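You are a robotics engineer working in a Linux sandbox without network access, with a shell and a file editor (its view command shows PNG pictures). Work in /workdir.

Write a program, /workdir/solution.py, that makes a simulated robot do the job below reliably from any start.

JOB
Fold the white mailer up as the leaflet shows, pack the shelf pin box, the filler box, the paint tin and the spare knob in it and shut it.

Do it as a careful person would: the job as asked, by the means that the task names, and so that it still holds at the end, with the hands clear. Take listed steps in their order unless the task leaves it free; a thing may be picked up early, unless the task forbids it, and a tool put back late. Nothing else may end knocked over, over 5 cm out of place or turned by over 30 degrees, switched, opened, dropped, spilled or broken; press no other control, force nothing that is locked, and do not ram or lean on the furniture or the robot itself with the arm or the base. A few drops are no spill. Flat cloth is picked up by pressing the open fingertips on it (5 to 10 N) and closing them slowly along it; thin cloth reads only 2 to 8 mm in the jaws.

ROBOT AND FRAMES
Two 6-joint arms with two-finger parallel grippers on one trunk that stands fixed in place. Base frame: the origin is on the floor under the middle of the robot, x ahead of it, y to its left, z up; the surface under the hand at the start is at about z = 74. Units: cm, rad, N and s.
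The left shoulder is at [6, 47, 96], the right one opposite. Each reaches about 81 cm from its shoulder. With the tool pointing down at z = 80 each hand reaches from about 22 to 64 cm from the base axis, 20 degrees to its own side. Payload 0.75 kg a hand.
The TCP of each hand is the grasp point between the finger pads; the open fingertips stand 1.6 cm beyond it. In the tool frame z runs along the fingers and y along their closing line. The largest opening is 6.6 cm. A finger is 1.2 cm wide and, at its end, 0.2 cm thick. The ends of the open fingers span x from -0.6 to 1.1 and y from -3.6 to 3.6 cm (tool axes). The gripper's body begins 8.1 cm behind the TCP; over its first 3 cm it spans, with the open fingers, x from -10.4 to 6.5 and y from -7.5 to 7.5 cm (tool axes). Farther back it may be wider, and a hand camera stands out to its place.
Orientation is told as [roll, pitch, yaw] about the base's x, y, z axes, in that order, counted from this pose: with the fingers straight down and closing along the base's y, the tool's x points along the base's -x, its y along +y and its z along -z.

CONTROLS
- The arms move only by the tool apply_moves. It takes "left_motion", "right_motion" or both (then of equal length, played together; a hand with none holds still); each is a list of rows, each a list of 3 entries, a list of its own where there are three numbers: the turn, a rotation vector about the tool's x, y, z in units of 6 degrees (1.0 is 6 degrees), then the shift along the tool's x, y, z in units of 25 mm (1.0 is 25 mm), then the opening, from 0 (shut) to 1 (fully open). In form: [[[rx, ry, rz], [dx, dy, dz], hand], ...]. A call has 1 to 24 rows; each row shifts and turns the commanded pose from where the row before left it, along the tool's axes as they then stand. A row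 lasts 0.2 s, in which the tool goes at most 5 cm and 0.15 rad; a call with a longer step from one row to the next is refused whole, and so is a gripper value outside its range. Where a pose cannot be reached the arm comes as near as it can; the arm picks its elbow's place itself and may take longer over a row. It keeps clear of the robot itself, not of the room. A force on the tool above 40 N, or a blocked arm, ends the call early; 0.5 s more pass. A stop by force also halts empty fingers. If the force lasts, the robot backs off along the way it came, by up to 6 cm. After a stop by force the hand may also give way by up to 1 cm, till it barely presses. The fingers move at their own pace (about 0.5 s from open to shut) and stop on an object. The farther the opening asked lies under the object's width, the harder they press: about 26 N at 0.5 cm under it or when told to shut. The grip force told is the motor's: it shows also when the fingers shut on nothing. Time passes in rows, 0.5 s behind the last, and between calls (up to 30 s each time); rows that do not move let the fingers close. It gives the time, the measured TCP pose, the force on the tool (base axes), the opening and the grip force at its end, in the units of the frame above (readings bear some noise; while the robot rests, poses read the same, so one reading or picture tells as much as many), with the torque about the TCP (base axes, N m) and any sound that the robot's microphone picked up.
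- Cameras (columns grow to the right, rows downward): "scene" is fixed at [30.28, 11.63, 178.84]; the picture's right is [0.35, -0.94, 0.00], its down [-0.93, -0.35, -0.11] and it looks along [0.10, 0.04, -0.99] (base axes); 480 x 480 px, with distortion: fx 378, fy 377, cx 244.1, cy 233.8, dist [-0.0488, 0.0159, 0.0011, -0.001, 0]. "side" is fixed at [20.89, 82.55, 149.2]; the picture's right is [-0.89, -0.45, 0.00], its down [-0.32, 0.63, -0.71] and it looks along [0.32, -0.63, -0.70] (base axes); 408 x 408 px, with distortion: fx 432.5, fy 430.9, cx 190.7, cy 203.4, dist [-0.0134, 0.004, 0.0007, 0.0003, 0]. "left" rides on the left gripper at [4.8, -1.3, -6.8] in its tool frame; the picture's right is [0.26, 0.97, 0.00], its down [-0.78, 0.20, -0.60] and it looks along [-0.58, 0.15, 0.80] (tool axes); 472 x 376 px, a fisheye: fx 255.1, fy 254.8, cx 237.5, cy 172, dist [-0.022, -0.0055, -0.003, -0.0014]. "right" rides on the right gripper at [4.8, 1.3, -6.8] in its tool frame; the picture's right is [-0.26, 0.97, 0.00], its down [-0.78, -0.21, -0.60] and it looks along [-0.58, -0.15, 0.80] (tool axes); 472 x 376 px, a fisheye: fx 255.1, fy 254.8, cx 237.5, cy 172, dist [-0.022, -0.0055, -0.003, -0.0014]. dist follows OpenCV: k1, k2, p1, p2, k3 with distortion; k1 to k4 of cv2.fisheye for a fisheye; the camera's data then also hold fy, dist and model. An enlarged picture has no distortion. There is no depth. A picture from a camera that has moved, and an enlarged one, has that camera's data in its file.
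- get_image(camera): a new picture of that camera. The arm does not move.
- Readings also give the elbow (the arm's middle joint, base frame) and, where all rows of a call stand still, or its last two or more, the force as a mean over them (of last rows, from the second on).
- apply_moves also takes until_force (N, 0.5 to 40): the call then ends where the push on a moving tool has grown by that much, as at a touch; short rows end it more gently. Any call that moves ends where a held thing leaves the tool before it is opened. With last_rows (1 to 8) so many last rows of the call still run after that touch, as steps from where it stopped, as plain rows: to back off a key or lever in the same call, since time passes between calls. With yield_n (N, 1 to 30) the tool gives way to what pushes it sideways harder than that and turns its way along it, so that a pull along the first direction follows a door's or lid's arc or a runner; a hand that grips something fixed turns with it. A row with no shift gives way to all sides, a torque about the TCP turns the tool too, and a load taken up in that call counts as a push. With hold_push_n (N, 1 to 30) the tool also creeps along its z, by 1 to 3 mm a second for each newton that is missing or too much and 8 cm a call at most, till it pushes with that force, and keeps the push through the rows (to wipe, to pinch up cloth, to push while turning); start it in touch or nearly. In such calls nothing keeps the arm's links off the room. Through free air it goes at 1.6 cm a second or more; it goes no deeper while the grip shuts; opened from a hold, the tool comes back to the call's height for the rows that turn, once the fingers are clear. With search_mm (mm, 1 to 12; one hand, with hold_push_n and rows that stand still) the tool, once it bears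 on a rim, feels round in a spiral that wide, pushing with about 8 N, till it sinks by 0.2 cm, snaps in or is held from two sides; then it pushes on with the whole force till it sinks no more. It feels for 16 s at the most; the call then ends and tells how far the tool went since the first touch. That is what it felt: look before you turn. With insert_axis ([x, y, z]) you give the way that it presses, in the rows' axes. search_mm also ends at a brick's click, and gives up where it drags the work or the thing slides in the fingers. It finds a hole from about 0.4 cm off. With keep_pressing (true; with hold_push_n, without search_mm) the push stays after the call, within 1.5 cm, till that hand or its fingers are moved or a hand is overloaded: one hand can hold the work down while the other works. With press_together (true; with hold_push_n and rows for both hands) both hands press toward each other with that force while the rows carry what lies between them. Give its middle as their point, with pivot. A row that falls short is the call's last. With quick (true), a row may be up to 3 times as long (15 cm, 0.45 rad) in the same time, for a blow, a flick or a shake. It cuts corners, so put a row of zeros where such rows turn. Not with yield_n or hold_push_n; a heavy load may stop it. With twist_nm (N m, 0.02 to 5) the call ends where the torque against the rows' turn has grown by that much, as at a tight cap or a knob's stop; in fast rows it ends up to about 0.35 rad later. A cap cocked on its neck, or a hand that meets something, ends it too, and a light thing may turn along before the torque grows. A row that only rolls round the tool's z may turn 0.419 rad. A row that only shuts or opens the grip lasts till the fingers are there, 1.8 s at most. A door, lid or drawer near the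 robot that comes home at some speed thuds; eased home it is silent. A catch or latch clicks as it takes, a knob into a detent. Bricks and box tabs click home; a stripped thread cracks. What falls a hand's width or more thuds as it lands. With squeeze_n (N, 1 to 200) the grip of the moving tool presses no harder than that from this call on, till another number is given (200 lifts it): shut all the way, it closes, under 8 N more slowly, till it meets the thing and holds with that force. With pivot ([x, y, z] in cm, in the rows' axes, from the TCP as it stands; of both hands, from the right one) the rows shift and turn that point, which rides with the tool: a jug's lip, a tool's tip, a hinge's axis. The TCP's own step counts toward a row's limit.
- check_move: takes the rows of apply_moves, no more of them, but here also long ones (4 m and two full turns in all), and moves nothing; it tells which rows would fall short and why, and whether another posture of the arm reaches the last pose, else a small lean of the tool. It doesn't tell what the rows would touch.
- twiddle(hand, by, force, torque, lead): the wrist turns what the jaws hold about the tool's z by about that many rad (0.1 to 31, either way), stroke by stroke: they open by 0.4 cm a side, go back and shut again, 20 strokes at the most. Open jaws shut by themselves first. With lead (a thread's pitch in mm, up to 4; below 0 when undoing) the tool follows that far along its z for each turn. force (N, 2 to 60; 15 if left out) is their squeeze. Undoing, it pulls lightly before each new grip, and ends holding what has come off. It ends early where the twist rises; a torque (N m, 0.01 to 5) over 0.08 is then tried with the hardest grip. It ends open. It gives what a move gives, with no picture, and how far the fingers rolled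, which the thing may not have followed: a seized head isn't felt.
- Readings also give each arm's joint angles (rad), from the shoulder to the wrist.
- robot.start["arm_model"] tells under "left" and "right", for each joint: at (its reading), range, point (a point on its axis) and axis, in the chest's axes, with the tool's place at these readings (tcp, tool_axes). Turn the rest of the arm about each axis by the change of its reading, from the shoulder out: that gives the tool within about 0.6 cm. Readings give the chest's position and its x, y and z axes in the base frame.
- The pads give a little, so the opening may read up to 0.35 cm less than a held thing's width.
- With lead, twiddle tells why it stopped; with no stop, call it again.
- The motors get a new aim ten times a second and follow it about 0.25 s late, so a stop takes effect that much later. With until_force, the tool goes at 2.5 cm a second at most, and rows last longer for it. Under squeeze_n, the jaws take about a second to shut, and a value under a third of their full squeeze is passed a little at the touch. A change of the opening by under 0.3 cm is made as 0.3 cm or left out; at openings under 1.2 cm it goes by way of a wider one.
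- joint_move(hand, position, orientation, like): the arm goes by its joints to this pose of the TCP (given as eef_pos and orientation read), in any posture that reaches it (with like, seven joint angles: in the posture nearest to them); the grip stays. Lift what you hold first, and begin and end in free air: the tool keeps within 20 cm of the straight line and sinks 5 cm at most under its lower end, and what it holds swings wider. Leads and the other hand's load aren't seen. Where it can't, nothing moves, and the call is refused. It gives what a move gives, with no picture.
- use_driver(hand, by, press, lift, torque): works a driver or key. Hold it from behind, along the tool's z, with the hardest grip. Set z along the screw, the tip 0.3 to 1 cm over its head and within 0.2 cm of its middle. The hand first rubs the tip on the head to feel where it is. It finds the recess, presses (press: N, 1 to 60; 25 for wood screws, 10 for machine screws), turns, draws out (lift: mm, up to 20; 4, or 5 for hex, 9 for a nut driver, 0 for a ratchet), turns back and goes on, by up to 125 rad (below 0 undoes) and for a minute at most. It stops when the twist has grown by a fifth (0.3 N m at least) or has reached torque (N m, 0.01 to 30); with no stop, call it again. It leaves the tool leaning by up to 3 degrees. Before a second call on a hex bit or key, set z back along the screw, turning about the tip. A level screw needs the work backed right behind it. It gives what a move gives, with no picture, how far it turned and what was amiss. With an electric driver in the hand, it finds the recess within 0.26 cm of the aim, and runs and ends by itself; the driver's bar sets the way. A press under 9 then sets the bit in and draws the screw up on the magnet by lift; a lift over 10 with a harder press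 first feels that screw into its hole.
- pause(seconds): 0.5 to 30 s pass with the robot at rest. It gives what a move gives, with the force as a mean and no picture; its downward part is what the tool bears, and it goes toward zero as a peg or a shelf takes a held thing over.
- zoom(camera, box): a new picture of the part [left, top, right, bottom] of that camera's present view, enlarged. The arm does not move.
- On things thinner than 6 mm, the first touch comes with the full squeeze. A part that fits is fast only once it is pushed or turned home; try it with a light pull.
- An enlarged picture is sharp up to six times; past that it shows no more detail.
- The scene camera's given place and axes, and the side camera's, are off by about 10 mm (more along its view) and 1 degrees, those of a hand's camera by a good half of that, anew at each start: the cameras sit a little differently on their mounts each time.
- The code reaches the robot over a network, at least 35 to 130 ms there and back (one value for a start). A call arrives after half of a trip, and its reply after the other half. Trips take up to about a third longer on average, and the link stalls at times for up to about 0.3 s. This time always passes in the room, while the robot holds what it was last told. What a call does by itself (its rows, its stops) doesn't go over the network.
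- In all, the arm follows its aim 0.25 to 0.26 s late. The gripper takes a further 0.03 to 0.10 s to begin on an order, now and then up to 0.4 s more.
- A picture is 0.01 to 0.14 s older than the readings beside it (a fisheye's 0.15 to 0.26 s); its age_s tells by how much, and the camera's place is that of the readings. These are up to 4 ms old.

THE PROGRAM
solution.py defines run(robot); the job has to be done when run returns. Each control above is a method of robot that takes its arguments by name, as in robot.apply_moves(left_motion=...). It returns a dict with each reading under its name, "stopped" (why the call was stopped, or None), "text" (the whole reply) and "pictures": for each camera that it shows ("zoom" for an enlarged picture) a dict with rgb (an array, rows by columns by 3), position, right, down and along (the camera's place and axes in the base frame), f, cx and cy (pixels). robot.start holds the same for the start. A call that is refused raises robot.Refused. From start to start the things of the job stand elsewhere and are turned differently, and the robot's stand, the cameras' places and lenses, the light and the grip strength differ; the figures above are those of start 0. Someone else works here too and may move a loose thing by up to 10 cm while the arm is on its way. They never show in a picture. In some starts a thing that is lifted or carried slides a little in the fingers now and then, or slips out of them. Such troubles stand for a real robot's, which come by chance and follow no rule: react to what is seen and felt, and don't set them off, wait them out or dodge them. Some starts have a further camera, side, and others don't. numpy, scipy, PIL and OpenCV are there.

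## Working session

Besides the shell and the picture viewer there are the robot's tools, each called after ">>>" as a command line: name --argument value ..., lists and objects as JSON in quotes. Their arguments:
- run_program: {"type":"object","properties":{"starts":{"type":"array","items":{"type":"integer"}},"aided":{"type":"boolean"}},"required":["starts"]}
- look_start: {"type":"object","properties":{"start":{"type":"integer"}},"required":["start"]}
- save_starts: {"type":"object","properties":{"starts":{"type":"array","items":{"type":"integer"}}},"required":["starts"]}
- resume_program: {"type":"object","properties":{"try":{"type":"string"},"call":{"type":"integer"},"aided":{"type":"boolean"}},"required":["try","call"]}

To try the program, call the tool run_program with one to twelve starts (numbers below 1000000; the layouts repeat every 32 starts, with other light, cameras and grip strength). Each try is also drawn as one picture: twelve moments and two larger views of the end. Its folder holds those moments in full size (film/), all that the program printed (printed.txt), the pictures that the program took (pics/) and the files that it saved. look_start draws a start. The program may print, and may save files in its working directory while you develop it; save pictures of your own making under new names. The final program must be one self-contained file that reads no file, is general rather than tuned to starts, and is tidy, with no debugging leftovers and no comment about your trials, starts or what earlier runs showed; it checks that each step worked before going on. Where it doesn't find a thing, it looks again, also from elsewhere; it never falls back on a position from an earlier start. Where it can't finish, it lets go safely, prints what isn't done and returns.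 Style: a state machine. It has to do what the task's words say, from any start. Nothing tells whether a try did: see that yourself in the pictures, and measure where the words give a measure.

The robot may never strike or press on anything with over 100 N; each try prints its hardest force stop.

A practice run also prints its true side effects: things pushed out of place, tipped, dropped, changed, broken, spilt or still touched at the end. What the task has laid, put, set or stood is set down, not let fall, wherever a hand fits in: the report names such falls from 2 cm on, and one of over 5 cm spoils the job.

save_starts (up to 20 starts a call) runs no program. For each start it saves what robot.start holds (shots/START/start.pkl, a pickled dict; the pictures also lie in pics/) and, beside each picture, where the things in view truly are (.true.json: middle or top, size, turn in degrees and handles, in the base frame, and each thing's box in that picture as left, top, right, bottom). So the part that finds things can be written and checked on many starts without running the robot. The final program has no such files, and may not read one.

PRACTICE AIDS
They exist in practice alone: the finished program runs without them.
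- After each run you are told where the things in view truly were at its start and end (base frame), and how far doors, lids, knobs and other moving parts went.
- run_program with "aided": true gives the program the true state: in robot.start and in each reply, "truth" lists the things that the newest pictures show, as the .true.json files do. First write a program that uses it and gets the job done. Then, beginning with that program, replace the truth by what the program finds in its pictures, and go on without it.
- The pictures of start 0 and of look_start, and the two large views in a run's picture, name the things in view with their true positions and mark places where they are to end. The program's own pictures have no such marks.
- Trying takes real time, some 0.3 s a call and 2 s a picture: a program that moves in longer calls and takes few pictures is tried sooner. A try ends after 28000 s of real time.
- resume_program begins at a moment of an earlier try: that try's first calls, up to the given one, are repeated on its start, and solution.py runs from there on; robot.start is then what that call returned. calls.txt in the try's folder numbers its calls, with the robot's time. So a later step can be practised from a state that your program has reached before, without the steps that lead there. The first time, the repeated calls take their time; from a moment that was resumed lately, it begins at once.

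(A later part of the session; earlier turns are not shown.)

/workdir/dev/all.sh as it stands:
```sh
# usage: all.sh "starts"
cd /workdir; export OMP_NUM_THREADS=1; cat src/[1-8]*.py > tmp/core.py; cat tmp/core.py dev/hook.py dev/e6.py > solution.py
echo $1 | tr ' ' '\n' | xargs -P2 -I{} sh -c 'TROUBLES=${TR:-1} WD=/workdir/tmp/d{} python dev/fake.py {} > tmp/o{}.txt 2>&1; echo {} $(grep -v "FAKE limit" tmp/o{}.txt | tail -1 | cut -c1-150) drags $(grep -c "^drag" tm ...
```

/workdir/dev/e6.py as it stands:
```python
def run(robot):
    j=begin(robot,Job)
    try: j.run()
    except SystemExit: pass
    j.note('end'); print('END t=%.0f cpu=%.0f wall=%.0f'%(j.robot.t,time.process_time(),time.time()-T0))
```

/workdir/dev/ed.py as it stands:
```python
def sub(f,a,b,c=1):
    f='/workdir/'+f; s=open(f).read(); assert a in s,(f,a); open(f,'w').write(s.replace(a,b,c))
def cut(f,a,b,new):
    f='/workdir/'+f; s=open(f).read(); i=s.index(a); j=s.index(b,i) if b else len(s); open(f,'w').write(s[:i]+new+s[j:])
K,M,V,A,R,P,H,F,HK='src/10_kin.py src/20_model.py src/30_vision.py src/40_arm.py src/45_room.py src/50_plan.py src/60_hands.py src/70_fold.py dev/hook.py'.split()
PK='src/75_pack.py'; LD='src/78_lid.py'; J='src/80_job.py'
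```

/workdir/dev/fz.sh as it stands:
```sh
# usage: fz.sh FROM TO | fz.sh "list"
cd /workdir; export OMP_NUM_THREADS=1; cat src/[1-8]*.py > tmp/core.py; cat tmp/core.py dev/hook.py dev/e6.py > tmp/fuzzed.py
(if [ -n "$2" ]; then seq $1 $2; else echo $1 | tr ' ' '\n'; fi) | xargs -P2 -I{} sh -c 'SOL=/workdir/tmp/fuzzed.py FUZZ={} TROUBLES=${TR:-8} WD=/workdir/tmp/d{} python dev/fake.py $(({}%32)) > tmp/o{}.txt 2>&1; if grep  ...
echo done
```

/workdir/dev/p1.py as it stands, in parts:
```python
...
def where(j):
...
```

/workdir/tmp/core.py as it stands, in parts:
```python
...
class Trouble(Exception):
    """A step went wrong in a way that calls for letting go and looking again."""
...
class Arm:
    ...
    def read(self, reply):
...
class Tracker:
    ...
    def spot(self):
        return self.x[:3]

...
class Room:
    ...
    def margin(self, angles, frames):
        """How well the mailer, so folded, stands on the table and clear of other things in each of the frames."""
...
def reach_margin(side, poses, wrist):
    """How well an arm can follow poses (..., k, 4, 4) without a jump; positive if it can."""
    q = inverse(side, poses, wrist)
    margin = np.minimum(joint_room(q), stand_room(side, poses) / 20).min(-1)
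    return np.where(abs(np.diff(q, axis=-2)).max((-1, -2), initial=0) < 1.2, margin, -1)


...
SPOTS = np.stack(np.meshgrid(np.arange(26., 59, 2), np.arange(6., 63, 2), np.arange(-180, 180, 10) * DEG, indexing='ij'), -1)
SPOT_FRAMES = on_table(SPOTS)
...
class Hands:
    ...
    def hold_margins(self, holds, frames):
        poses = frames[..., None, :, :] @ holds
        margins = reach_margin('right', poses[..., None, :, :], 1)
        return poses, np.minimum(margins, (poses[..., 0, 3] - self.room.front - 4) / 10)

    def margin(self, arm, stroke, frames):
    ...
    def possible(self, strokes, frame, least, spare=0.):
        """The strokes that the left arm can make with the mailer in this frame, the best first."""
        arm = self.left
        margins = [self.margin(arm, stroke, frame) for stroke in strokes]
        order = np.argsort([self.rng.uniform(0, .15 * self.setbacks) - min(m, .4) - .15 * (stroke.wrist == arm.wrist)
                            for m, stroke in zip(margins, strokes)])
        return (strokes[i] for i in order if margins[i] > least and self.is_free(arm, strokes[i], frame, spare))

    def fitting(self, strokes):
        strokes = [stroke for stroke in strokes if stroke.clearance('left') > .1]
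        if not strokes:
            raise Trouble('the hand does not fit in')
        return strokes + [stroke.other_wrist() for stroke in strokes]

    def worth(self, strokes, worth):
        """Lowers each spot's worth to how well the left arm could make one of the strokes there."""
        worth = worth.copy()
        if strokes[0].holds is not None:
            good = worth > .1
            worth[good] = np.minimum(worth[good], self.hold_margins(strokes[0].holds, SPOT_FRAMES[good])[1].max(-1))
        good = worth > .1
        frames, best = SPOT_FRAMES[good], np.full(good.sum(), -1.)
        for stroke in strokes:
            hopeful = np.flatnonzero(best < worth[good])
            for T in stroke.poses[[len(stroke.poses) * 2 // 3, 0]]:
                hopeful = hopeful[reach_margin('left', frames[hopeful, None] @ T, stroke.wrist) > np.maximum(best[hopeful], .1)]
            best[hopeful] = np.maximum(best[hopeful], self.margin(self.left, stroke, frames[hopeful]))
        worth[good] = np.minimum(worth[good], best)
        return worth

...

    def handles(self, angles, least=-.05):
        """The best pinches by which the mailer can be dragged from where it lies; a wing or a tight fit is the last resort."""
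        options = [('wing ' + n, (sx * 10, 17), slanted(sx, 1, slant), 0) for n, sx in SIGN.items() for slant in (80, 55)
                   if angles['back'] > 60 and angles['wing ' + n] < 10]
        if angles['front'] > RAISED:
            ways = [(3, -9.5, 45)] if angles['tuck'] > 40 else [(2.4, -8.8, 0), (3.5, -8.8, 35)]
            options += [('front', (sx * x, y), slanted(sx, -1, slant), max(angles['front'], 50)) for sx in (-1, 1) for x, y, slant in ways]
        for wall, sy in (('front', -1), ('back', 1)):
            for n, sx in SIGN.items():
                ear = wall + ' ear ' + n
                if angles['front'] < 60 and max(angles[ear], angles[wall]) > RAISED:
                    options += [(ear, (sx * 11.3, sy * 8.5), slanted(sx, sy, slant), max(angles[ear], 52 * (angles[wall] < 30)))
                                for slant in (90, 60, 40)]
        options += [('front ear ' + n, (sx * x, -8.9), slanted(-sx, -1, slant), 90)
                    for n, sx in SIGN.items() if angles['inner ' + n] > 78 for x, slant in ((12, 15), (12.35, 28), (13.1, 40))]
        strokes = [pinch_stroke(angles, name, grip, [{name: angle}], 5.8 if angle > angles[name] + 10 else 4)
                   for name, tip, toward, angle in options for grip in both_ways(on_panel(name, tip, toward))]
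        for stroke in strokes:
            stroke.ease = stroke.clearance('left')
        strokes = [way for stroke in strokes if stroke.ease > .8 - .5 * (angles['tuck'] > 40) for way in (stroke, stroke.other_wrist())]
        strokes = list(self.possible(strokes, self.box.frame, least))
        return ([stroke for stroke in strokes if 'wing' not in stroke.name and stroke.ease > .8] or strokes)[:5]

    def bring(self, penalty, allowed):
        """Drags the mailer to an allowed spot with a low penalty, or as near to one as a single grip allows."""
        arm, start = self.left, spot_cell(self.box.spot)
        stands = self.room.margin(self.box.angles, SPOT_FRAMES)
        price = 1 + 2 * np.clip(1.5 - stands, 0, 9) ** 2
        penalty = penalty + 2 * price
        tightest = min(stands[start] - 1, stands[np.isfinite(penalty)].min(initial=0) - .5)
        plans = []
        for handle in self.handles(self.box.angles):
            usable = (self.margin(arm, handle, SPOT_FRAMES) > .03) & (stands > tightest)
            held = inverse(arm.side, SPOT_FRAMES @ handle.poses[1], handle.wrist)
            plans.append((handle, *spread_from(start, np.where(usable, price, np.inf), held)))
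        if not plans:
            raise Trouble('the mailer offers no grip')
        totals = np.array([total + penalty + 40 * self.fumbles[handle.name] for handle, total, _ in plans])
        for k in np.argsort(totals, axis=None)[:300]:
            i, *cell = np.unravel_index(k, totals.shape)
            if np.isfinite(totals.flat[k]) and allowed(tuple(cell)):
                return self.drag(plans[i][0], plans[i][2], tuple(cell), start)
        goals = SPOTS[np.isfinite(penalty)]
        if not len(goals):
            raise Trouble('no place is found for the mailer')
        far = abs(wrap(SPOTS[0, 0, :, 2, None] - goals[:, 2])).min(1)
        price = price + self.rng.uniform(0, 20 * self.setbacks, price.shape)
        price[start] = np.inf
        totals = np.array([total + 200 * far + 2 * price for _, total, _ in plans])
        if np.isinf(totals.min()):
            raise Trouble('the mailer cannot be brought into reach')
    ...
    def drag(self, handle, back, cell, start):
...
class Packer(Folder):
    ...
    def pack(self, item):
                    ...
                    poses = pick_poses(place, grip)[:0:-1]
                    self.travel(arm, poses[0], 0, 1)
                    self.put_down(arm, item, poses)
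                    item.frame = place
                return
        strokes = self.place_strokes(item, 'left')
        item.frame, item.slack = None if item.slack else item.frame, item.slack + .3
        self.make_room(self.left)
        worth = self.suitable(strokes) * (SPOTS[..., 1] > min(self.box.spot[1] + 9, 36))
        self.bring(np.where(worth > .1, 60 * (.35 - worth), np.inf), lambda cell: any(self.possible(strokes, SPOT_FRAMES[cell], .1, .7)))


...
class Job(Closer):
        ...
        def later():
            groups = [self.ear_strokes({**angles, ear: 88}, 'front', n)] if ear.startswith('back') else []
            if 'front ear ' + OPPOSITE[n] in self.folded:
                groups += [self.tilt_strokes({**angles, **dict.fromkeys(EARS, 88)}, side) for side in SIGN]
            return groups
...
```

View /workdir/tmp/a.png

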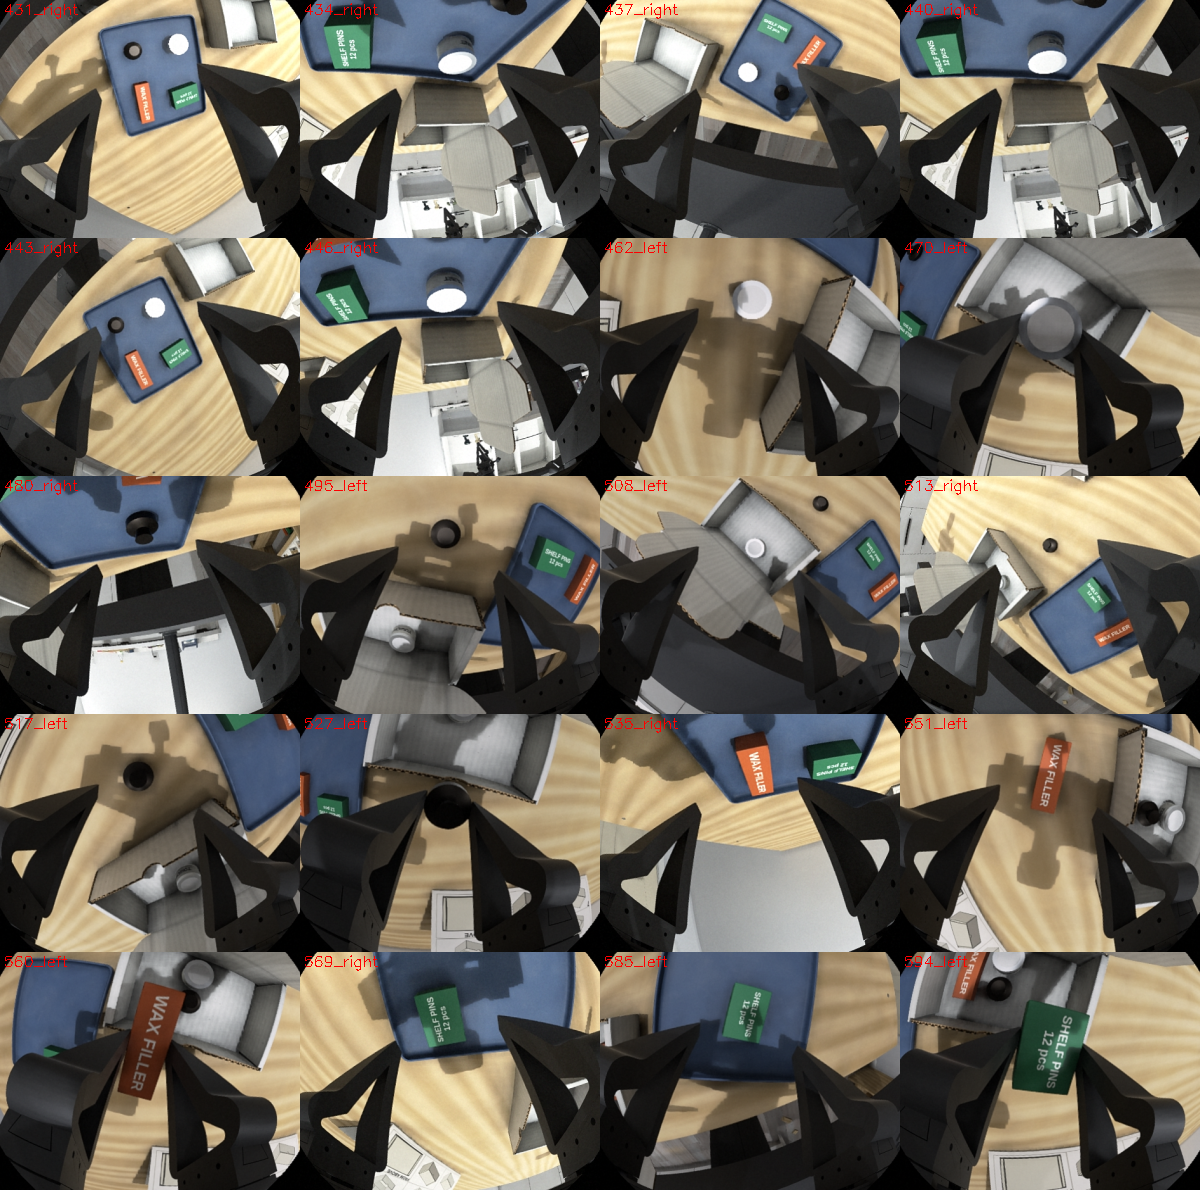

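View /workdir/tmp/pk.png

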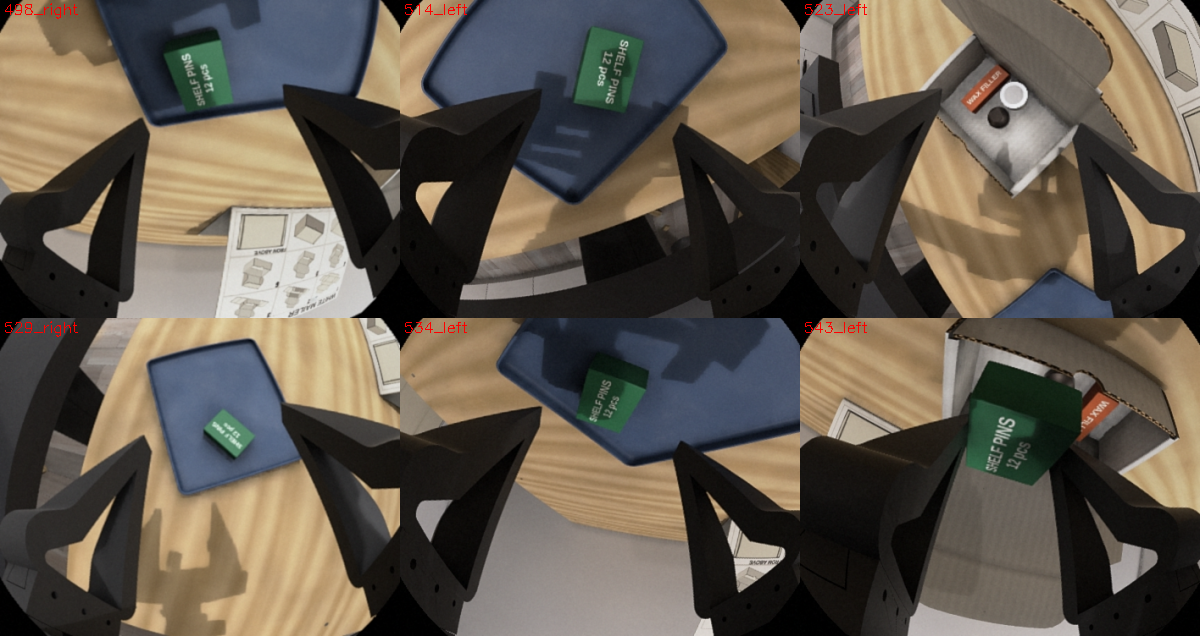

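```bash
cd /workdir; pkill -f fz.sh; pkill xargs; cat tmp/fz1.txt | cut -c1-400; cat > tmp/e.py <<'E'
exec(open('/workdir/dev/ed.py').read())
cut(H,"    def worth(self, strokes, worth):","    def handles(",'''    def worth(self, strokes, worth, least=.1):
        """Lowers each spot's worth to how well the left arm could make one of the strokes there; under the least it is 0."""
        worth = worth.copy()
        if strokes[0].holds is not None:
            good = worth > least
            worth[good] = np.minimum(worth[good], self.hold_margins(strokes[0].holds, SPOT_FRAMES[good])[1].max(-1))
        good = worth > least
        frames, best = SPOT_FRAMES[good], np.full(good.sum(), -1.)
        for stroke in strokes:
            hopeful = np.flatnonzero(best < worth[good])
            for T in stroke.poses[[len(stroke.poses) * 2 // 3, 0]]:
                hopeful = hopeful[reach_margin('left', frames[hopeful, None] @ T, stroke.wrist) > np.maximum(best[hopeful], least)]
            best[hopeful] = np.maximum(best[hopeful], self.margin(self.left, stroke, frames[hopeful]))
        worth[good] = np.minimum(worth[good], best)
        return worth * (worth > least)

    def suitable(self, strokes):
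        """Each free spot's worth for one of the strokes; where few suit, tighter ones count too."""
        margins = self.room.margin(self.box.angles, SPOT_FRAMES)
        for room, least in ((0, .1), (0, .05), (-1.1, .05), (-2.1, .05), (-3.1, .03))[min(2 * self.setbacks, 4):]:
            worth = self.worth(strokes, .35 * (margins > room), least)
            if (worth > 0).sum() > 8:
                break
        return worth

    def choose(self, strokes, later=tuple, modest=False):
        """The best of the strokes; first the mailer is dragged round, if need be, to where the later ones also suit."""
        strokes = self.fitting(strokes)
        for least, spare in [(.08, 0), (.02, -.5), (.02, -.5), (0, -1), (-.03, -1)][modest or self.setbacks > 1:]:
            for stroke in self.possible(strokes, self.box.frame, least, spare):
                return stroke
            if least >= 0:
                worth = self.suitable(strokes)
                thens = [self.worth(self.fitting(group), worth) for group in later()]
                self.bring(strokes, worth, sum(np.where(then > 0, 50 * (.35 - then), 35) for then in thens))
        raise Trouble('no place is found for the mailer')

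''')
sub(H,'''    def bring(self, penalty, allowed):
        """Drags the mailer to an allowed spot with a low penalty, or as near to one as a single grip allows."""''','''    def bring(self, strokes, worth, penalty=0):
        """Drags the mailer to a spot of high worth and low penalty for the strokes, or as near to one as a single grip allows."""''')
sub(H,"        penalty = penalty + 2 * price\n","        penalty = penalty + np.where(worth > 0, 60 * (.35 - worth), np.inf) + 2 * price\n")
cut(H,"        for k in np.argsort(totals, axis=None)[:300]:","        goals = SPOTS[",'''        for spare, k in itertools.product((.7, 0, -.4), np.argsort(totals, axis=None)[:300]):
            i, *cell = np.unravel_index(k, totals.shape)
            if np.isfinite(totals.flat[k]) and any(self.possible(strokes, SPOT_FRAMES[tuple(cell)], min(.1, worth[tuple(cell)] - .01), spare)):
                return self.drag(plans[i][0], plans[i][2], tuple(cell), start)
''')
cut(PK,"        worth = self.suitable(strokes) *",None,'''        self.bring(strokes, self.suitable(strokes) * (SPOTS[..., 1] > min(self.box.spot[1] + 9, 36)))
''')
E
python tmp/e.py; sh dev/fz.sh "123 155"; sh dev/fz.sh 134 168
```

```text
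done
done
```

```bash
cd /workdir; sh dev/all.sh "4 12"; (nice sh dev/fz.sh 169 380 > tmp/fz1.txt 2>&1 &); sleep 1; tail -5 solution.py
```

```text
4 FAKE ok 438 calls 605.8000000000008 drags 7 END t=606 cpu=18 wall=18
12 FAKE ok 469 calls 629.000000000006 drags 7 END t=629 cpu=20 wall=20
def run(robot):
    j=begin(robot,Job)
    try: j.run()
    except SystemExit: pass
    j.note('end'); print('END t=%.0f cpu=%.0f wall=%.0f'%(j.robot.t,time.process_time(),time.time()-T0))
```

>>> run_program --starts '[36,42,43,44,45,46,47,48,49,50,53,63]' --aided true

```text
start 36: the program ran to its end; ended at 1140 s after 653 calls; force stops 0; side effects: none; picture: runs/067_start36/film.png
truly, at the start (base frame, cm): white mailer middle [48.7, 24.7, 74.1], turned -35.0 degrees; shelf pin box middle [50.4, -13.4, 75.4], turned -85.0 degrees; white mailer inside top [48.9, 25.1, 74.3], turned -35.0 degrees; filler box middle [49.7, -21.1, 75.3], turned -2.0 degrees; paint tin middle [40.8, -13.5, 75.5], turned -89.0 degrees; spare knob middle [40.5, -21.0, 75.5], turned -89.0 degrees; white mailer left front ear middle [35.1, 24.3, 74.1], turned to -0.0 degrees (shut 90.0, open 0.0); white mailer front wall middle [43.9, 18.0, 74.1], turned to 0.0 degrees (shut 90.0, open 0.0); white mailer left outer wall middle [39.1, 31.5, 74.1], turned to -0.0 degrees (shut 90.0, open 0.0); shallow blue tray middle [45.6, -17.1, 74.7], turned -89.0 degrees; white mailer left wall top middle [36.4, 33.4, 74.1], turned to 0.0 degrees (shut 90.0, open 0.0); white mailer left inner wall middle [33.8, 35.2, 74.1], turned to 0.0 degrees (shut 90.0, open 0.0); white mailer right front ear middle [52.9, 11.8, 74.1], turned to -0.0 degrees (shut 90.0, open 0.0); white mailer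 left back ear middle [44.5, 37.7, 74.1], turned to 0.0 degrees (shut 90.0, open 0.0); white mailer back wall middle [53.5, 31.5, 74.1], turned to -0.0 degrees (shut 90.0, open 0.0); white mailer right outer wall middle [58.3, 18.0, 74.1], turned to -0.0 degrees (shut 90.0, open 0.0)
truly, at the end (base frame, cm): white mailer middle [44.9, 14.4, 74.1], turned 139.0 degrees; shelf pin box middle [41.4, 16.2, 75.3], turned 48.0 degrees; white mailer inside top [44.7, 14.1, 74.3], turned 139.0 degrees; filler box middle [47.7, 10.9, 75.2], turned -132.0 degrees; spare knob middle [46.1, 15.0, 75.4], turned -24.0 degrees; white mailer right wall top middle [38.5, 20.0, 79.9], turned to 94.1 degrees (shut 90.0, open 0.0); white mailer right outer wall middle [38.3, 20.2, 77.1], turned to 89.5 degrees (shut 90.0, open 0.0); white mailer right lid wing middle [39.1, 19.4, 77.6], turned to 90.3 degrees (shut 90.0, open 0.0); white mailer right inner wall middle [38.8, 19.8, 77.1], turned to 85.2 degrees (shut 90.0, open 0.0); shallow blue tray middle [46.5, -16.9, 74.7], turned -91.0 degrees; white mailer right back ear middle [36.6, 17.8, 76.9], turned to 89.5 degrees (shut 90.0, open 0.0); white mailer front wall middle [48.5, 18.5, 77.0], turned to 89.1 degrees (shut 90.0, open 0.0); white mailer tuck flap middle [48.3, 18.3, 76.9], turned to 88.3 degrees (shut 90.0, open 0.0); white mailer lid middle [44.9, 14.4, 79.7], turned to 91.2 degrees (shut 90.0, open 0.0)
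truly, parts that move: white mailer left front ear turns from 90 (shut) to 0 (open) degrees: -0 at the start, -5.8 to 148.6 on the way, 89.5 at the end; white mailer front wall turns from 90 (shut) to 0 (open) degrees: 0 at the start, 0 to 138.8 on the way, 89.1 at the end; white mailer left outer wall turns from 90 (shut) to 0 (open) degrees: -0 at the start, -0.3 to 90.4 on the way, 89.5 at the end; white mailer left wall top turns from 90 (shut) to 0 (open) degrees: 0 at the start, -0.1 to 99.5 on the way, 93.2 at the end; white mailer left inner wall turns from 90 (shut) to 0 (open) degrees: 0 at the start, 0 to 108.8 on the way, 86.1 at the end; white mailer right front ear turns from 90 (shut) to 0 (open) degrees: -0 at the start, -7.8 to 155.1 on the way, 89.5 at the end; white mailer left back ear turns from 90 (shut) to 0 (open) degrees: 0 at the start, -7.5 to 155.3 on the way, 89.5 at the end; white mailer back wall turns from 90 (shut) to 0 (open) degrees: -0 at the start, -0.2 to 138.8 on the way, 91.3 at the end

start 42: the program ran to its end; ended at 1379 s after 795 calls; force stops 0; side effects: none; picture: runs/067_start42/film.png
truly, at the start (base frame, cm): white mailer middle [51.5, 25.9, 74.1], turned -1.0 degrees; shelf pin box middle [52.0, -13.5, 75.4], turned 147.0 degrees; white mailer inside top [51.5, 26.3, 74.3], turned -1.0 degrees; filler box middle [46.4, -8.3, 75.3], turned -130.0 degrees; paint tin middle [57.8, -5.9, 75.5], turned 143.0 degrees; spare knob middle [52.1, -1.0, 75.5], turned 143.0 degrees; white mailer left front ear middle [40.5, 17.9, 74.1], turned to -0.0 degrees (shut 90.0, open 0.0); white mailer left wall top middle [36.6, 26.2, 74.1], turned to -0.0 degrees (shut 90.0, open 0.0); white mailer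 left outer wall middle [39.8, 26.1, 74.1], turned to -0.0 degrees (shut 90.0, open 0.0); white mailer left inner wall middle [33.4, 26.2, 74.1], turned to -0.0 degrees (shut 90.0, open 0.0); shallow blue tray middle [52.0, -7.5, 74.7], turned 143.0 degrees; white mailer front wall middle [51.4, 17.7, 74.1], turned to 0.0 degrees (shut 90.0, open 0.0); white mailer left back ear middle [40.8, 34.3, 74.1], turned to 0.0 degrees (shut 90.0, open 0.0); white mailer back wall middle [51.7, 34.2, 74.1], turned to -0.0 degrees (shut 90.0, open 0.0); white mailer left lid wing middle [42.0, 42.6, 74.1], turned to 0.0 degrees (shut 90.0, open 0.0); white mailer right front ear middle [62.3, 17.6, 74.1], turned to -0.0 degrees (shut 90.0, open 0.0)
truly, at the end (base frame, cm): white mailer middle [43.4, 24.8, 74.1], turned -49.0 degrees; shelf pin box middle [46.2, 22.7, 75.3], turned 41.0 degrees; white mailer inside top [43.7, 25.1, 74.3], turned -49.0 degrees; paint tin middle [45.1, 27.0, 75.4], turned -66.0 degrees; spare knob middle [40.7, 23.7, 75.5], turned 117.0 degrees; white mailer left wall top middle [37.9, 31.3, 79.9], turned to 93.8 degrees (shut 90.0, open 0.0); white mailer left back ear middle [40.2, 33.2, 76.9], turned to 89.5 degrees (shut 90.0, open 0.0); white mailer left lid wing middle [38.5, 30.7, 77.6], turned to 91.4 degrees (shut 90.0, open 0.0); white mailer left outer wall middle [37.7, 31.6, 77.1], turned to 89.5 degrees (shut 90.0, open 0.0); white mailer left inner wall middle [38.1, 31.0, 77.1], turned to 85.5 degrees (shut 90.0, open 0.0); white mailer left front ear middle [35.6, 29.3, 76.9], turned to 89.5 degrees (shut 90.0, open 0.0); white mailer lid middle [43.4, 24.9, 79.7], turned to 91.2 degrees (shut 90.0, open 0.0); white mailer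 back wall middle [47.5, 28.3, 77.1], turned to 91.3 degrees (shut 90.0, open 0.0); white mailer tuck flap middle [39.5, 21.5, 76.9], turned to 88.3 degrees (shut 90.0, open 0.0); white mailer front wall middle [39.3, 21.3, 77.0], turned to 89.1 degrees (shut 90.0, open 0.0); white mailer right wall top middle [49.0, 18.4, 80.0], turned to 82.0 degrees (shut 90.0, open 0.0)
truly, parts that move: white mailer left front ear turns from 90 (shut) to 0 (open) degrees: -0 at the start, -13.3 to 159.1 on the way, 89.5 at the end; white mailer left wall top turns from 90 (shut) to 0 (open) degrees: -0 at the start, -0.1 to 99.2 on the way, 93.8 at the end; white mailer left outer wall turns from 90 (shut) to 0 (open) degrees: -0 at the start, -0 to 90.5 on the way, 89.5 at the end; white mailer left inner wall turns from 90 (shut) to 0 (open) degrees: -0 at the start, -0 to 107.2 on the way, 85.5 at the end; white mailer front wall turns from 90 (shut) to 0 (open) degrees: 0 at the start, 0 to 141.1 on the way, 89.1 at the end; white mailer left back ear turns from 90 (shut) to 0 (open) degrees: 0 at the start, -7.4 to 153.3 on the way, 89.5 at the end; white mailer back wall turns from 90 (shut) to 0 (open) degrees: -0 at the start, -0.4 to 138.8 on the way, 91.3 at the end; white mailer left lid wing turns from 90 (shut) to 0 (open) degrees: 0 at the start, -0.6 to 156.5 on the way, 91.4 at the end

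start 43: the program ran to its end; ended at 1248 s after 742 calls; force stops 0; side effects: none; picture: runs/067_start43/film.png
truly, at the start (base frame, cm): white mailer middle [38.5, 36.0, 74.1], turned -126.0 degrees; shelf pin box middle [33.7, -15.0, 75.4], turned 79.0 degrees; white mailer inside top [38.8, 35.8, 74.3], turned -126.0 degrees; filler box middle [36.4, -7.7, 75.3], turned 162.0 degrees; paint tin middle [43.0, -17.4, 75.5], turned 75.0 degrees; spare knob middle [45.3, -10.2, 75.5], turned 75.0 degrees; shallow blue tray middle [39.3, -12.6, 74.7], turned 75.0 degrees; white mailer right back ear middle [38.6, 22.5, 74.1], turned to 0.0 degrees (shut 90.0, open 0.0); white mailer right wall top middle [29.6, 24.0, 74.1], turned to 0.0 degrees (shut 90.0, open 0.0); white mailer right outer wall middle [31.5, 26.6, 74.1], turned to -0.0 degrees (shut 90.0, open 0.0); white mailer right inner wall middle [27.7, 21.4, 74.1], turned to 0.0 degrees (shut 90.0, open 0.0); white mailer right lid wing middle [45.9, 18.3, 74.1], turned to 0.0 degrees (shut 90.0, open 0.0); white mailer back wall middle [45.2, 31.1, 74.1], turned to -0.0 degrees (shut 90.0, open 0.0); white mailer right front ear middle [25.5, 32.1, 74.1], turned to -0.0 degrees (shut 90.0, open 0.0); white mailer lid middle [51.7, 26.3, 74.1], turned to -0.0 degrees (shut 90.0, open 0.0); white mailer front wall middle [31.8, 40.9, 74.1], turned to 0.0 degrees (shut 90.0, open 0.0)
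truly, at the end (base frame, cm): white mailer middle [44.9, 14.4, 74.2], turned 140.0 degrees; shelf pin box middle [41.5, 16.1, 75.8], turned 51.0 degrees; white mailer inside top [44.7, 14.1, 74.3], turned 140.0 degrees; filler box middle [47.4, 11.1, 75.2], turned -132.0 degrees; paint tin middle [43.6, 11.7, 75.4], turned -166.0 degrees; spare knob middle [45.4, 15.8, 75.4], turned 143.0 degrees; white mailer right wall top middle [38.4, 19.8, 79.9], turned to 94.8 degrees (shut 90.0, open 0.0); white mailer right front ear middle [40.3, 22.2, 76.9], turned to 89.5 degrees (shut 90.0, open 0.0); white mailer right outer wall middle [38.1, 20.0, 77.1], turned to 89.5 degrees (shut 90.0, open 0.0); white mailer right lid wing middle [39.0, 19.2, 77.6], turned to 89.9 degrees (shut 90.0, open 0.0); white mailer right inner wall middle [38.7, 19.6, 77.0], turned to 84.5 degrees (shut 90.0, open 0.0); white mailer right back ear middle [36.5, 17.5, 76.9], turned to 89.5 degrees (shut 90.0, open 0.0); shallow blue tray middle [39.3, -13.1, 74.7], turned 75.0 degrees; white mailer front wall middle [48.4, 18.6, 77.0], turned to 89.1 degrees (shut 90.0, open 0.0); white mailer tuck flap middle [48.2, 18.3, 76.9], turned to 88.3 degrees (shut 90.0, open 0.0); white mailer lid middle [44.9, 14.4, 79.7], turned to 91.2 degrees (shut 90.0, open 0.0)
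truly, parts that move: white mailer right back ear turns from 90 (shut) to 0 (open) degrees: 0 at the start, -3.4 to 154.9 on the way, 89.5 at the end; white mailer right wall top turns from 90 (shut) to 0 (open) degrees: 0 at the start, -0.1 to 99.3 on the way, 94.8 at the end; white mailer right outer wall turns from 90 (shut) to 0 (open) degrees: -0 at the start, -0 to 90.5 on the way, 89.5 at the end; white mailer right inner wall turns from 90 (shut) to 0 (open) degrees: 0 at the start, 0 to 107.3 on the way, 84.5 at the end; white mailer right lid wing turns from 90 (shut) to 0 (open) degrees: 0 at the start, 0 to 153.8 on the way, 89.9 at the end; white mailer back wall turns from 90 (shut) to 0 (open) degrees: -0 at the start, -0.1 to 137.4 on the way, 91.3 at the end; white mailer right front ear turns from 90 (shut) to 0 (open) degrees: -0 at the start, -6.1 to 161.1 on the way, 89.5 at the end; white mailer lid turns from 90 (shut) to 0 (open) degrees: -0 at the start, -4.9 to 91.3 on the way, 91.2 at the end

start 44: the program ran to its end; ended at 1138 s after 640 calls; force stops 1, the hardest at 40 N; side effects: none; picture: runs/067_start44/film.png
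truly, at the start (base frame, cm): white mailer middle [37.9, 25.6, 74.1], turned -151.0 degrees; shelf pin box middle [34.0, -23.4, 75.4], turned 123.0 degrees; white mailer inside top [38.1, 25.2, 74.3], turned -151.0 degrees; filler box middle [31.0, -16.3, 75.3], turned -154.0 degrees; paint tin middle [42.4, -18.7, 75.5], turned 119.0 degrees; spare knob middle [39.1, -11.9, 75.5], turned 119.0 degrees; white mailer back wall middle [42.0, 18.3, 74.1], turned to -0.0 degrees (shut 90.0, open 0.0); white mailer right back ear middle [32.4, 13.2, 74.1], turned to 0.0 degrees (shut 90.0, open 0.0); white mailer lid middle [45.9, 11.2, 74.1], turned to -0.0 degrees (shut 90.0, open 0.0); white mailer right lid wing middle [37.4, 6.4, 74.1], turned to 0.0 degrees (shut 90.0, open 0.0); white mailer right outer wall middle [27.7, 19.9, 74.1], turned to -0.0 degrees (shut 90.0, open 0.0); white mailer right wall top middle [24.8, 18.3, 74.1], turned to -0.0 degrees (shut 90.0, open 0.0); white mailer left back ear middle [51.4, 23.7, 74.1], turned to 0.0 degrees (shut 90.0, open 0.0); white mailer tuck flap middle [49.7, 4.4, 74.1], turned to -0.0 degrees (shut 90.0, open 0.0); white mailer left lid wing middle [54.5, 15.9, 74.1], turned to 0.0 degrees (shut 90.0, open 0.0); white mailer right inner wall middle [22.1, 16.7, 74.1], turned to -0.0 degrees (shut 90.0, open 0.0)
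truly, at the end (base frame, cm): white mailer middle [45.0, 12.1, 74.1], turned 138.0 degrees; shelf pin box middle [41.6, 14.1, 75.3], turned -132.0 degrees; white mailer inside top [44.7, 11.8, 74.3], turned 138.0 degrees; filler box middle [47.6, 9.0, 75.2], turned -134.0 degrees; paint tin middle [43.3, 9.7, 75.4], turned -53.0 degrees; spare knob middle [46.3, 11.7, 75.4], turned 45.0 degrees; white mailer right wall top middle [38.6, 17.8, 79.9], turned to 94.3 degrees (shut 90.0, open 0.0); white mailer right front ear middle [40.7, 20.1, 76.9], turned to 89.5 degrees (shut 90.0, open 0.0); shallow blue tray middle [37.4, -17.3, 74.7], turned 121.0 degrees; white mailer right outer wall middle [38.4, 18.0, 77.1], turned to 89.5 degrees (shut 90.0, open 0.0); white mailer right lid wing middle [39.2, 17.2, 77.6], turned to 90.4 degrees (shut 90.0, open 0.0); white mailer right inner wall middle [38.9, 17.5, 77.1], turned to 85.0 degrees (shut 90.0, open 0.0); white mailer right back ear middle [36.7, 15.6, 76.9], turned to 89.5 degrees (shut 90.0, open 0.0); white mailer front wall middle [48.6, 16.2, 77.0], turned to 89.1 degrees (shut 90.0, open 0.0); white mailer tuck flap middle [48.4, 16.0, 76.9], turned to 88.3 degrees (shut 90.0, open 0.0); white mailer lid middle [45.0, 12.1, 79.7], turned to 91.2 degrees (shut 90.0, open 0.0)
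truly, parts that move: white mailer back wall turns from 90 (shut) to 0 (open) degrees: -0 at the start, -0.3 to 138.5 on the way, 91.3 at the end; white mailer right back ear turns from 90 (shut) to 0 (open) degrees: 0 at the start, -6.6 to 154.2 on the way, 89.5 at the end; white mailer lid turns from 90 (shut) to 0 (open) degrees: -0 at the start, -4.7 to 91.3 on the way, 91.2 at the end; white mailer right lid wing turns from 90 (shut) to 0 (open) degrees: 0 at the start, -0.7 to 154.8 on the way, 90.4 at the end; white mailer right outer wall turns from 90 (shut) to 0 (open) degrees: -0 at the start, -0.1 to 90.5 on the way, 89.5 at the end; white mailer right wall top turns from 90 (shut) to 0 (open) degrees: -0 at the start, -0.4 to 99.2 on the way, 94.3 at the end; white mailer left back ear turns from 90 (shut) to 0 (open) degrees: 0 at the start, -1.4 to 155.5 on the way, 89.5 at the end; white mailer tuck flap turns from 90 (shut) to 0 (open) degrees: -0 at the start, -2.2 to 120.9 on the way, 88.3 at the end

start 45: the program ran to its end; ended at 1156 s after 659 calls; force stops 0; side effects: none; picture: runs/067_start45/film.png
truly, at the start (base frame, cm): white mailer middle [43.0, 25.9, 74.1], turned -58.0 degrees; shelf pin box middle [39.9, -3.1, 75.4], turned -75.0 degrees; white mailer inside top [43.4, 26.1, 74.3], turned -58.0 degrees; filler box middle [40.6, -10.8, 75.3], turned 8.0 degrees; paint tin middle [30.5, -4.9, 75.5], turned -79.0 degrees; spare knob middle [31.5, -12.3, 75.5], turned -79.0 degrees; white mailer front wall middle [36.0, 21.5, 74.1], turned to 0.0 degrees (shut 90.0, open 0.0); shallow blue tray middle [35.9, -7.6, 74.7], turned -79.0 degrees; white mailer back wall middle [50.1, 30.3, 74.1], turned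 to -0.0 degrees (shut 90.0, open 0.0); white mailer right outer wall middle [49.3, 15.9, 74.1], turned to -0.0 degrees (shut 90.0, open 0.0); white mailer left outer wall middle [36.8, 35.8, 74.1], turned to -0.0 degrees (shut 90.0, open 0.0); white mailer right front ear middle [41.9, 12.3, 74.1], turned to -0.0 degrees (shut 90.0, open 0.0); white mailer right back ear middle [55.7, 21.0, 74.1], turned to 0.0 degrees (shut 90.0, open 0.0); white mailer left front ear middle [30.3, 30.7, 74.1], turned to -0.0 degrees (shut 90.0, open 0.0); white mailer left back ear middle [44.2, 39.4, 74.1], turned to 0.0 degrees (shut 90.0, open 0.0); white mailer right wall top middle [51.0, 13.2, 74.1], turned to 0.0 degrees (shut 90.0, open 0.0)
truly, at the end (base frame, cm): white mailer middle [45.7, 16.2, 74.1], turned 137.0 degrees; shelf pin box middle [42.5, 17.8, 75.3], turned -131.0 degrees; white mailer inside top [45.4, 15.9, 74.3], turned 137.0 degrees; filler box middle [48.7, 12.5, 75.2], turned 45.0 degrees; paint tin middle [44.7, 13.3, 75.4], turned -81.0 degrees; spare knob middle [47.2, 16.3, 75.4], turned -161.0 degrees; white mailer right wall top middle [39.5, 22.0, 79.9], turned to 93.2 degrees (shut 90.0, open 0.0); white mailer right front ear middle [41.6, 24.2, 76.9], turned to 89.5 degrees (shut 90.0, open 0.0); white mailer right outer wall middle [39.2, 22.2, 77.1], turned to 89.5 degrees (shut 90.0, open 0.0); white mailer right lid wing middle [40.1, 21.4, 77.6], turned to 91.0 degrees (shut 90.0, open 0.0); white mailer right inner wall middle [39.7, 21.7, 77.1], turned to 86.1 degrees (shut 90.0, open 0.0); white mailer right back ear middle [37.4, 19.8, 76.9], turned to 89.5 degrees (shut 90.0, open 0.0); white mailer front wall middle [49.4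, 20.2, 77.0], turned to 89.1 degrees (shut 90.0, open 0.0); white mailer lid middle [45.7, 16.2, 79.7], turned to 91.2 degrees (shut 90.0, open 0.0); white mailer tuck flap middle [49.2, 19.9, 76.9], turned to 88.3 degrees (shut 90.0, open 0.0)
truly, parts that move: white mailer front wall turns from 90 (shut) to 0 (open) degrees: 0 at the start, 0 to 140.6 on the way, 89.1 at the end; white mailer back wall turns from 90 (shut) to 0 (open) degrees: -0 at the start, -0.2 to 138.4 on the way, 91.3 at the end; white mailer right outer wall turns from 90 (shut) to 0 (open) degrees: -0 at the start, -0.1 to 90.5 on the way, 89.5 at the end; white mailer left outer wall turns from 90 (shut) to 0 (open) degrees: -0 at the start, -0 to 90.4 on the way, 89.5 at the end; white mailer right front ear turns from 90 (shut) to 0 (open) degrees: -0 at the start, -11.2 to 157.7 on the way, 89.5 at the end; white mailer right back ear turns from 90 (shut) to 0 (open) degrees: 0 at the start, -1.4 to 153.4 on the way, 89.5 at the end; white mailer left front ear turns from 90 (shut) to 0 (open) degrees: -0 at the start, -10.8 to 155.1 on the way, 89.5 at the end; white mailer left back ear turns from 90 (shut) to 0 (open) degrees: 0 at the start, -5 to 152.2 on the way, 89.5 at the end

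start 46: the program ran to its end; ended at 1151 s after 672 calls; force stops 0; side effects: none; picture: runs/067_start46/film.png
truly, at the start (base frame, cm): white mailer middle [44.6, 30.2, 74.1], turned -60.0 degrees; shelf pin box middle [51.1, -9.5, 75.4], turned -177.0 degrees; white mailer inside top [44.9, 30.4, 74.3], turned -60.0 degrees; filler box middle [43.4, -8.5, 75.3], turned -94.0 degrees; paint tin middle [51.3, 0.1, 75.5], turned 179.0 degrees; spare knob middle [43.8, 0.7, 75.5], turned 179.0 degrees; shallow blue tray middle [47.5, -4.6, 74.7], turned 179.0 degrees; white mailer front wall middle [37.4, 26.1, 74.1], turned to 0.0 degrees (shut 90.0, open 0.0); white mailer right front ear middle [43.0, 16.7, 74.1], turned to -0.0 degrees (shut 90.0, open 0.0); white mailer left front ear middle [32.0, 35.5, 74.1], turned to -0.0 degrees (shut 90.0, open 0.0); white mailer right outer wall middle [50.5, 20.1, 74.1], turned to -0.0 degrees (shut 90.0, open 0.0); white mailer left outer wall middle [38.6, 40.4, 74.1], turned to -0.0 degrees (shut 90.0, open 0.0); white mailer right wall top middle [52.1, 17.3, 74.1], turned to 0.0 degrees (shut 90.0, open 0.0); white mailer left wall top middle [37.0, 43.2, 74.1], turned to 0.0 degrees (shut 90.0, open 0.0); white mailer back wall middle [51.7, 34.4, 74.1], turned to -0.0 degrees (shut 90.0, open 0.0); white mailer right inner wall middle [53.7, 14.5, 74.1], turned to 0.0 degrees (shut 90.0, open 0.0)
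truly, at the end (base frame, cm): white mailer middle [40.7, 19.6, 74.1], turned 149.0 degrees; shelf pin box middle [37.2, 20.9, 75.3], turned -122.0 degrees; white mailer inside top [40.5, 19.3, 74.3], turned 149.0 degrees; filler box middle [43.6, 16.1, 75.2], turned -123.0 degrees; paint tin middle [39.3, 16.5, 75.4], turned -66.0 degrees; spare knob middle [42.1, 20.4, 75.4], turned 55.0 degrees; white mailer right wall top middle [33.4, 24.0, 79.9], turned to 91.6 degrees (shut 90.0, open 0.0); white mailer right front ear middle [35.0, 26.6, 76.9], turned to 89.5 degrees (shut 90.0, open 0.0); white mailer right lid wing middle [34.1, 23.5, 77.6], turned to 92.7 degrees (shut 90.0, open 0.0); white mailer right outer wall middle [33.1, 24.2, 77.1], turned to 89.5 degrees (shut 90.0, open 0.0); white mailer right inner wall middle [33.7, 23.8, 77.1], turned to 87.7 degrees (shut 90.0, open 0.0); white mailer front wall middle [43.5, 24.3, 77.0], turned to 89.1 degrees (shut 90.0, open 0.0); white mailer tuck flap middle [43.3, 24.0, 76.9], turned to 88.3 degrees (shut 90.0, open 0.0); white mailer lid middle [40.7, 19.6, 79.7], turned to 91.2 degrees (shut 90.0, open 0.0); white mailer right back ear middle [31.9, 21.5, 76.9], turned to 89.5 degrees (shut 90.0, open 0.0); white mailer left wall top middle [48.0, 15.2, 79.9], turned to 93.9 degrees (shut 90.0, open 0.0)
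truly, parts that move: white mailer front wall turns from 90 (shut) to 0 (open) degrees: 0 at the start, 0 to 139.1 on the way, 89.1 at the end; white mailer right front ear turns from 90 (shut) to 0 (open) degrees: -0 at the start, -8.2 to 154.8 on the way, 89.5 at the end; white mailer left front ear turns from 90 (shut) to 0 (open) degrees: -0 at the start, -6.7 to 153.9 on the way, 89.5 at the end; white mailer right outer wall turns from 90 (shut) to 0 (open) degrees: -0 at the start, -0.1 to 90.4 on the way, 89.5 at the end; white mailer left outer wall turns from 90 (shut) to 0 (open) degrees: -0 at the start, -0.4 to 90.4 on the way, 89.5 at the end; white mailer right wall top turns from 90 (shut) to 0 (open) degrees: 0 at the start, -0.1 to 99.3 on the way, 91.6 at the end; white mailer left wall top turns from 90 (shut) to 0 (open) degrees: 0 at the start, -0.4 to 99.5 on the way, 93.9 at the end; white mailer back wall turns from 90 (shut) to 0 (open) degrees: -0 at the start, -0.3 to 138.1 on the way, 91.3 at the end

start 47: the program ran to its end; ended at 1341 s after 768 calls; force stops 0; side effects: none; picture: runs/067_start47/film.png
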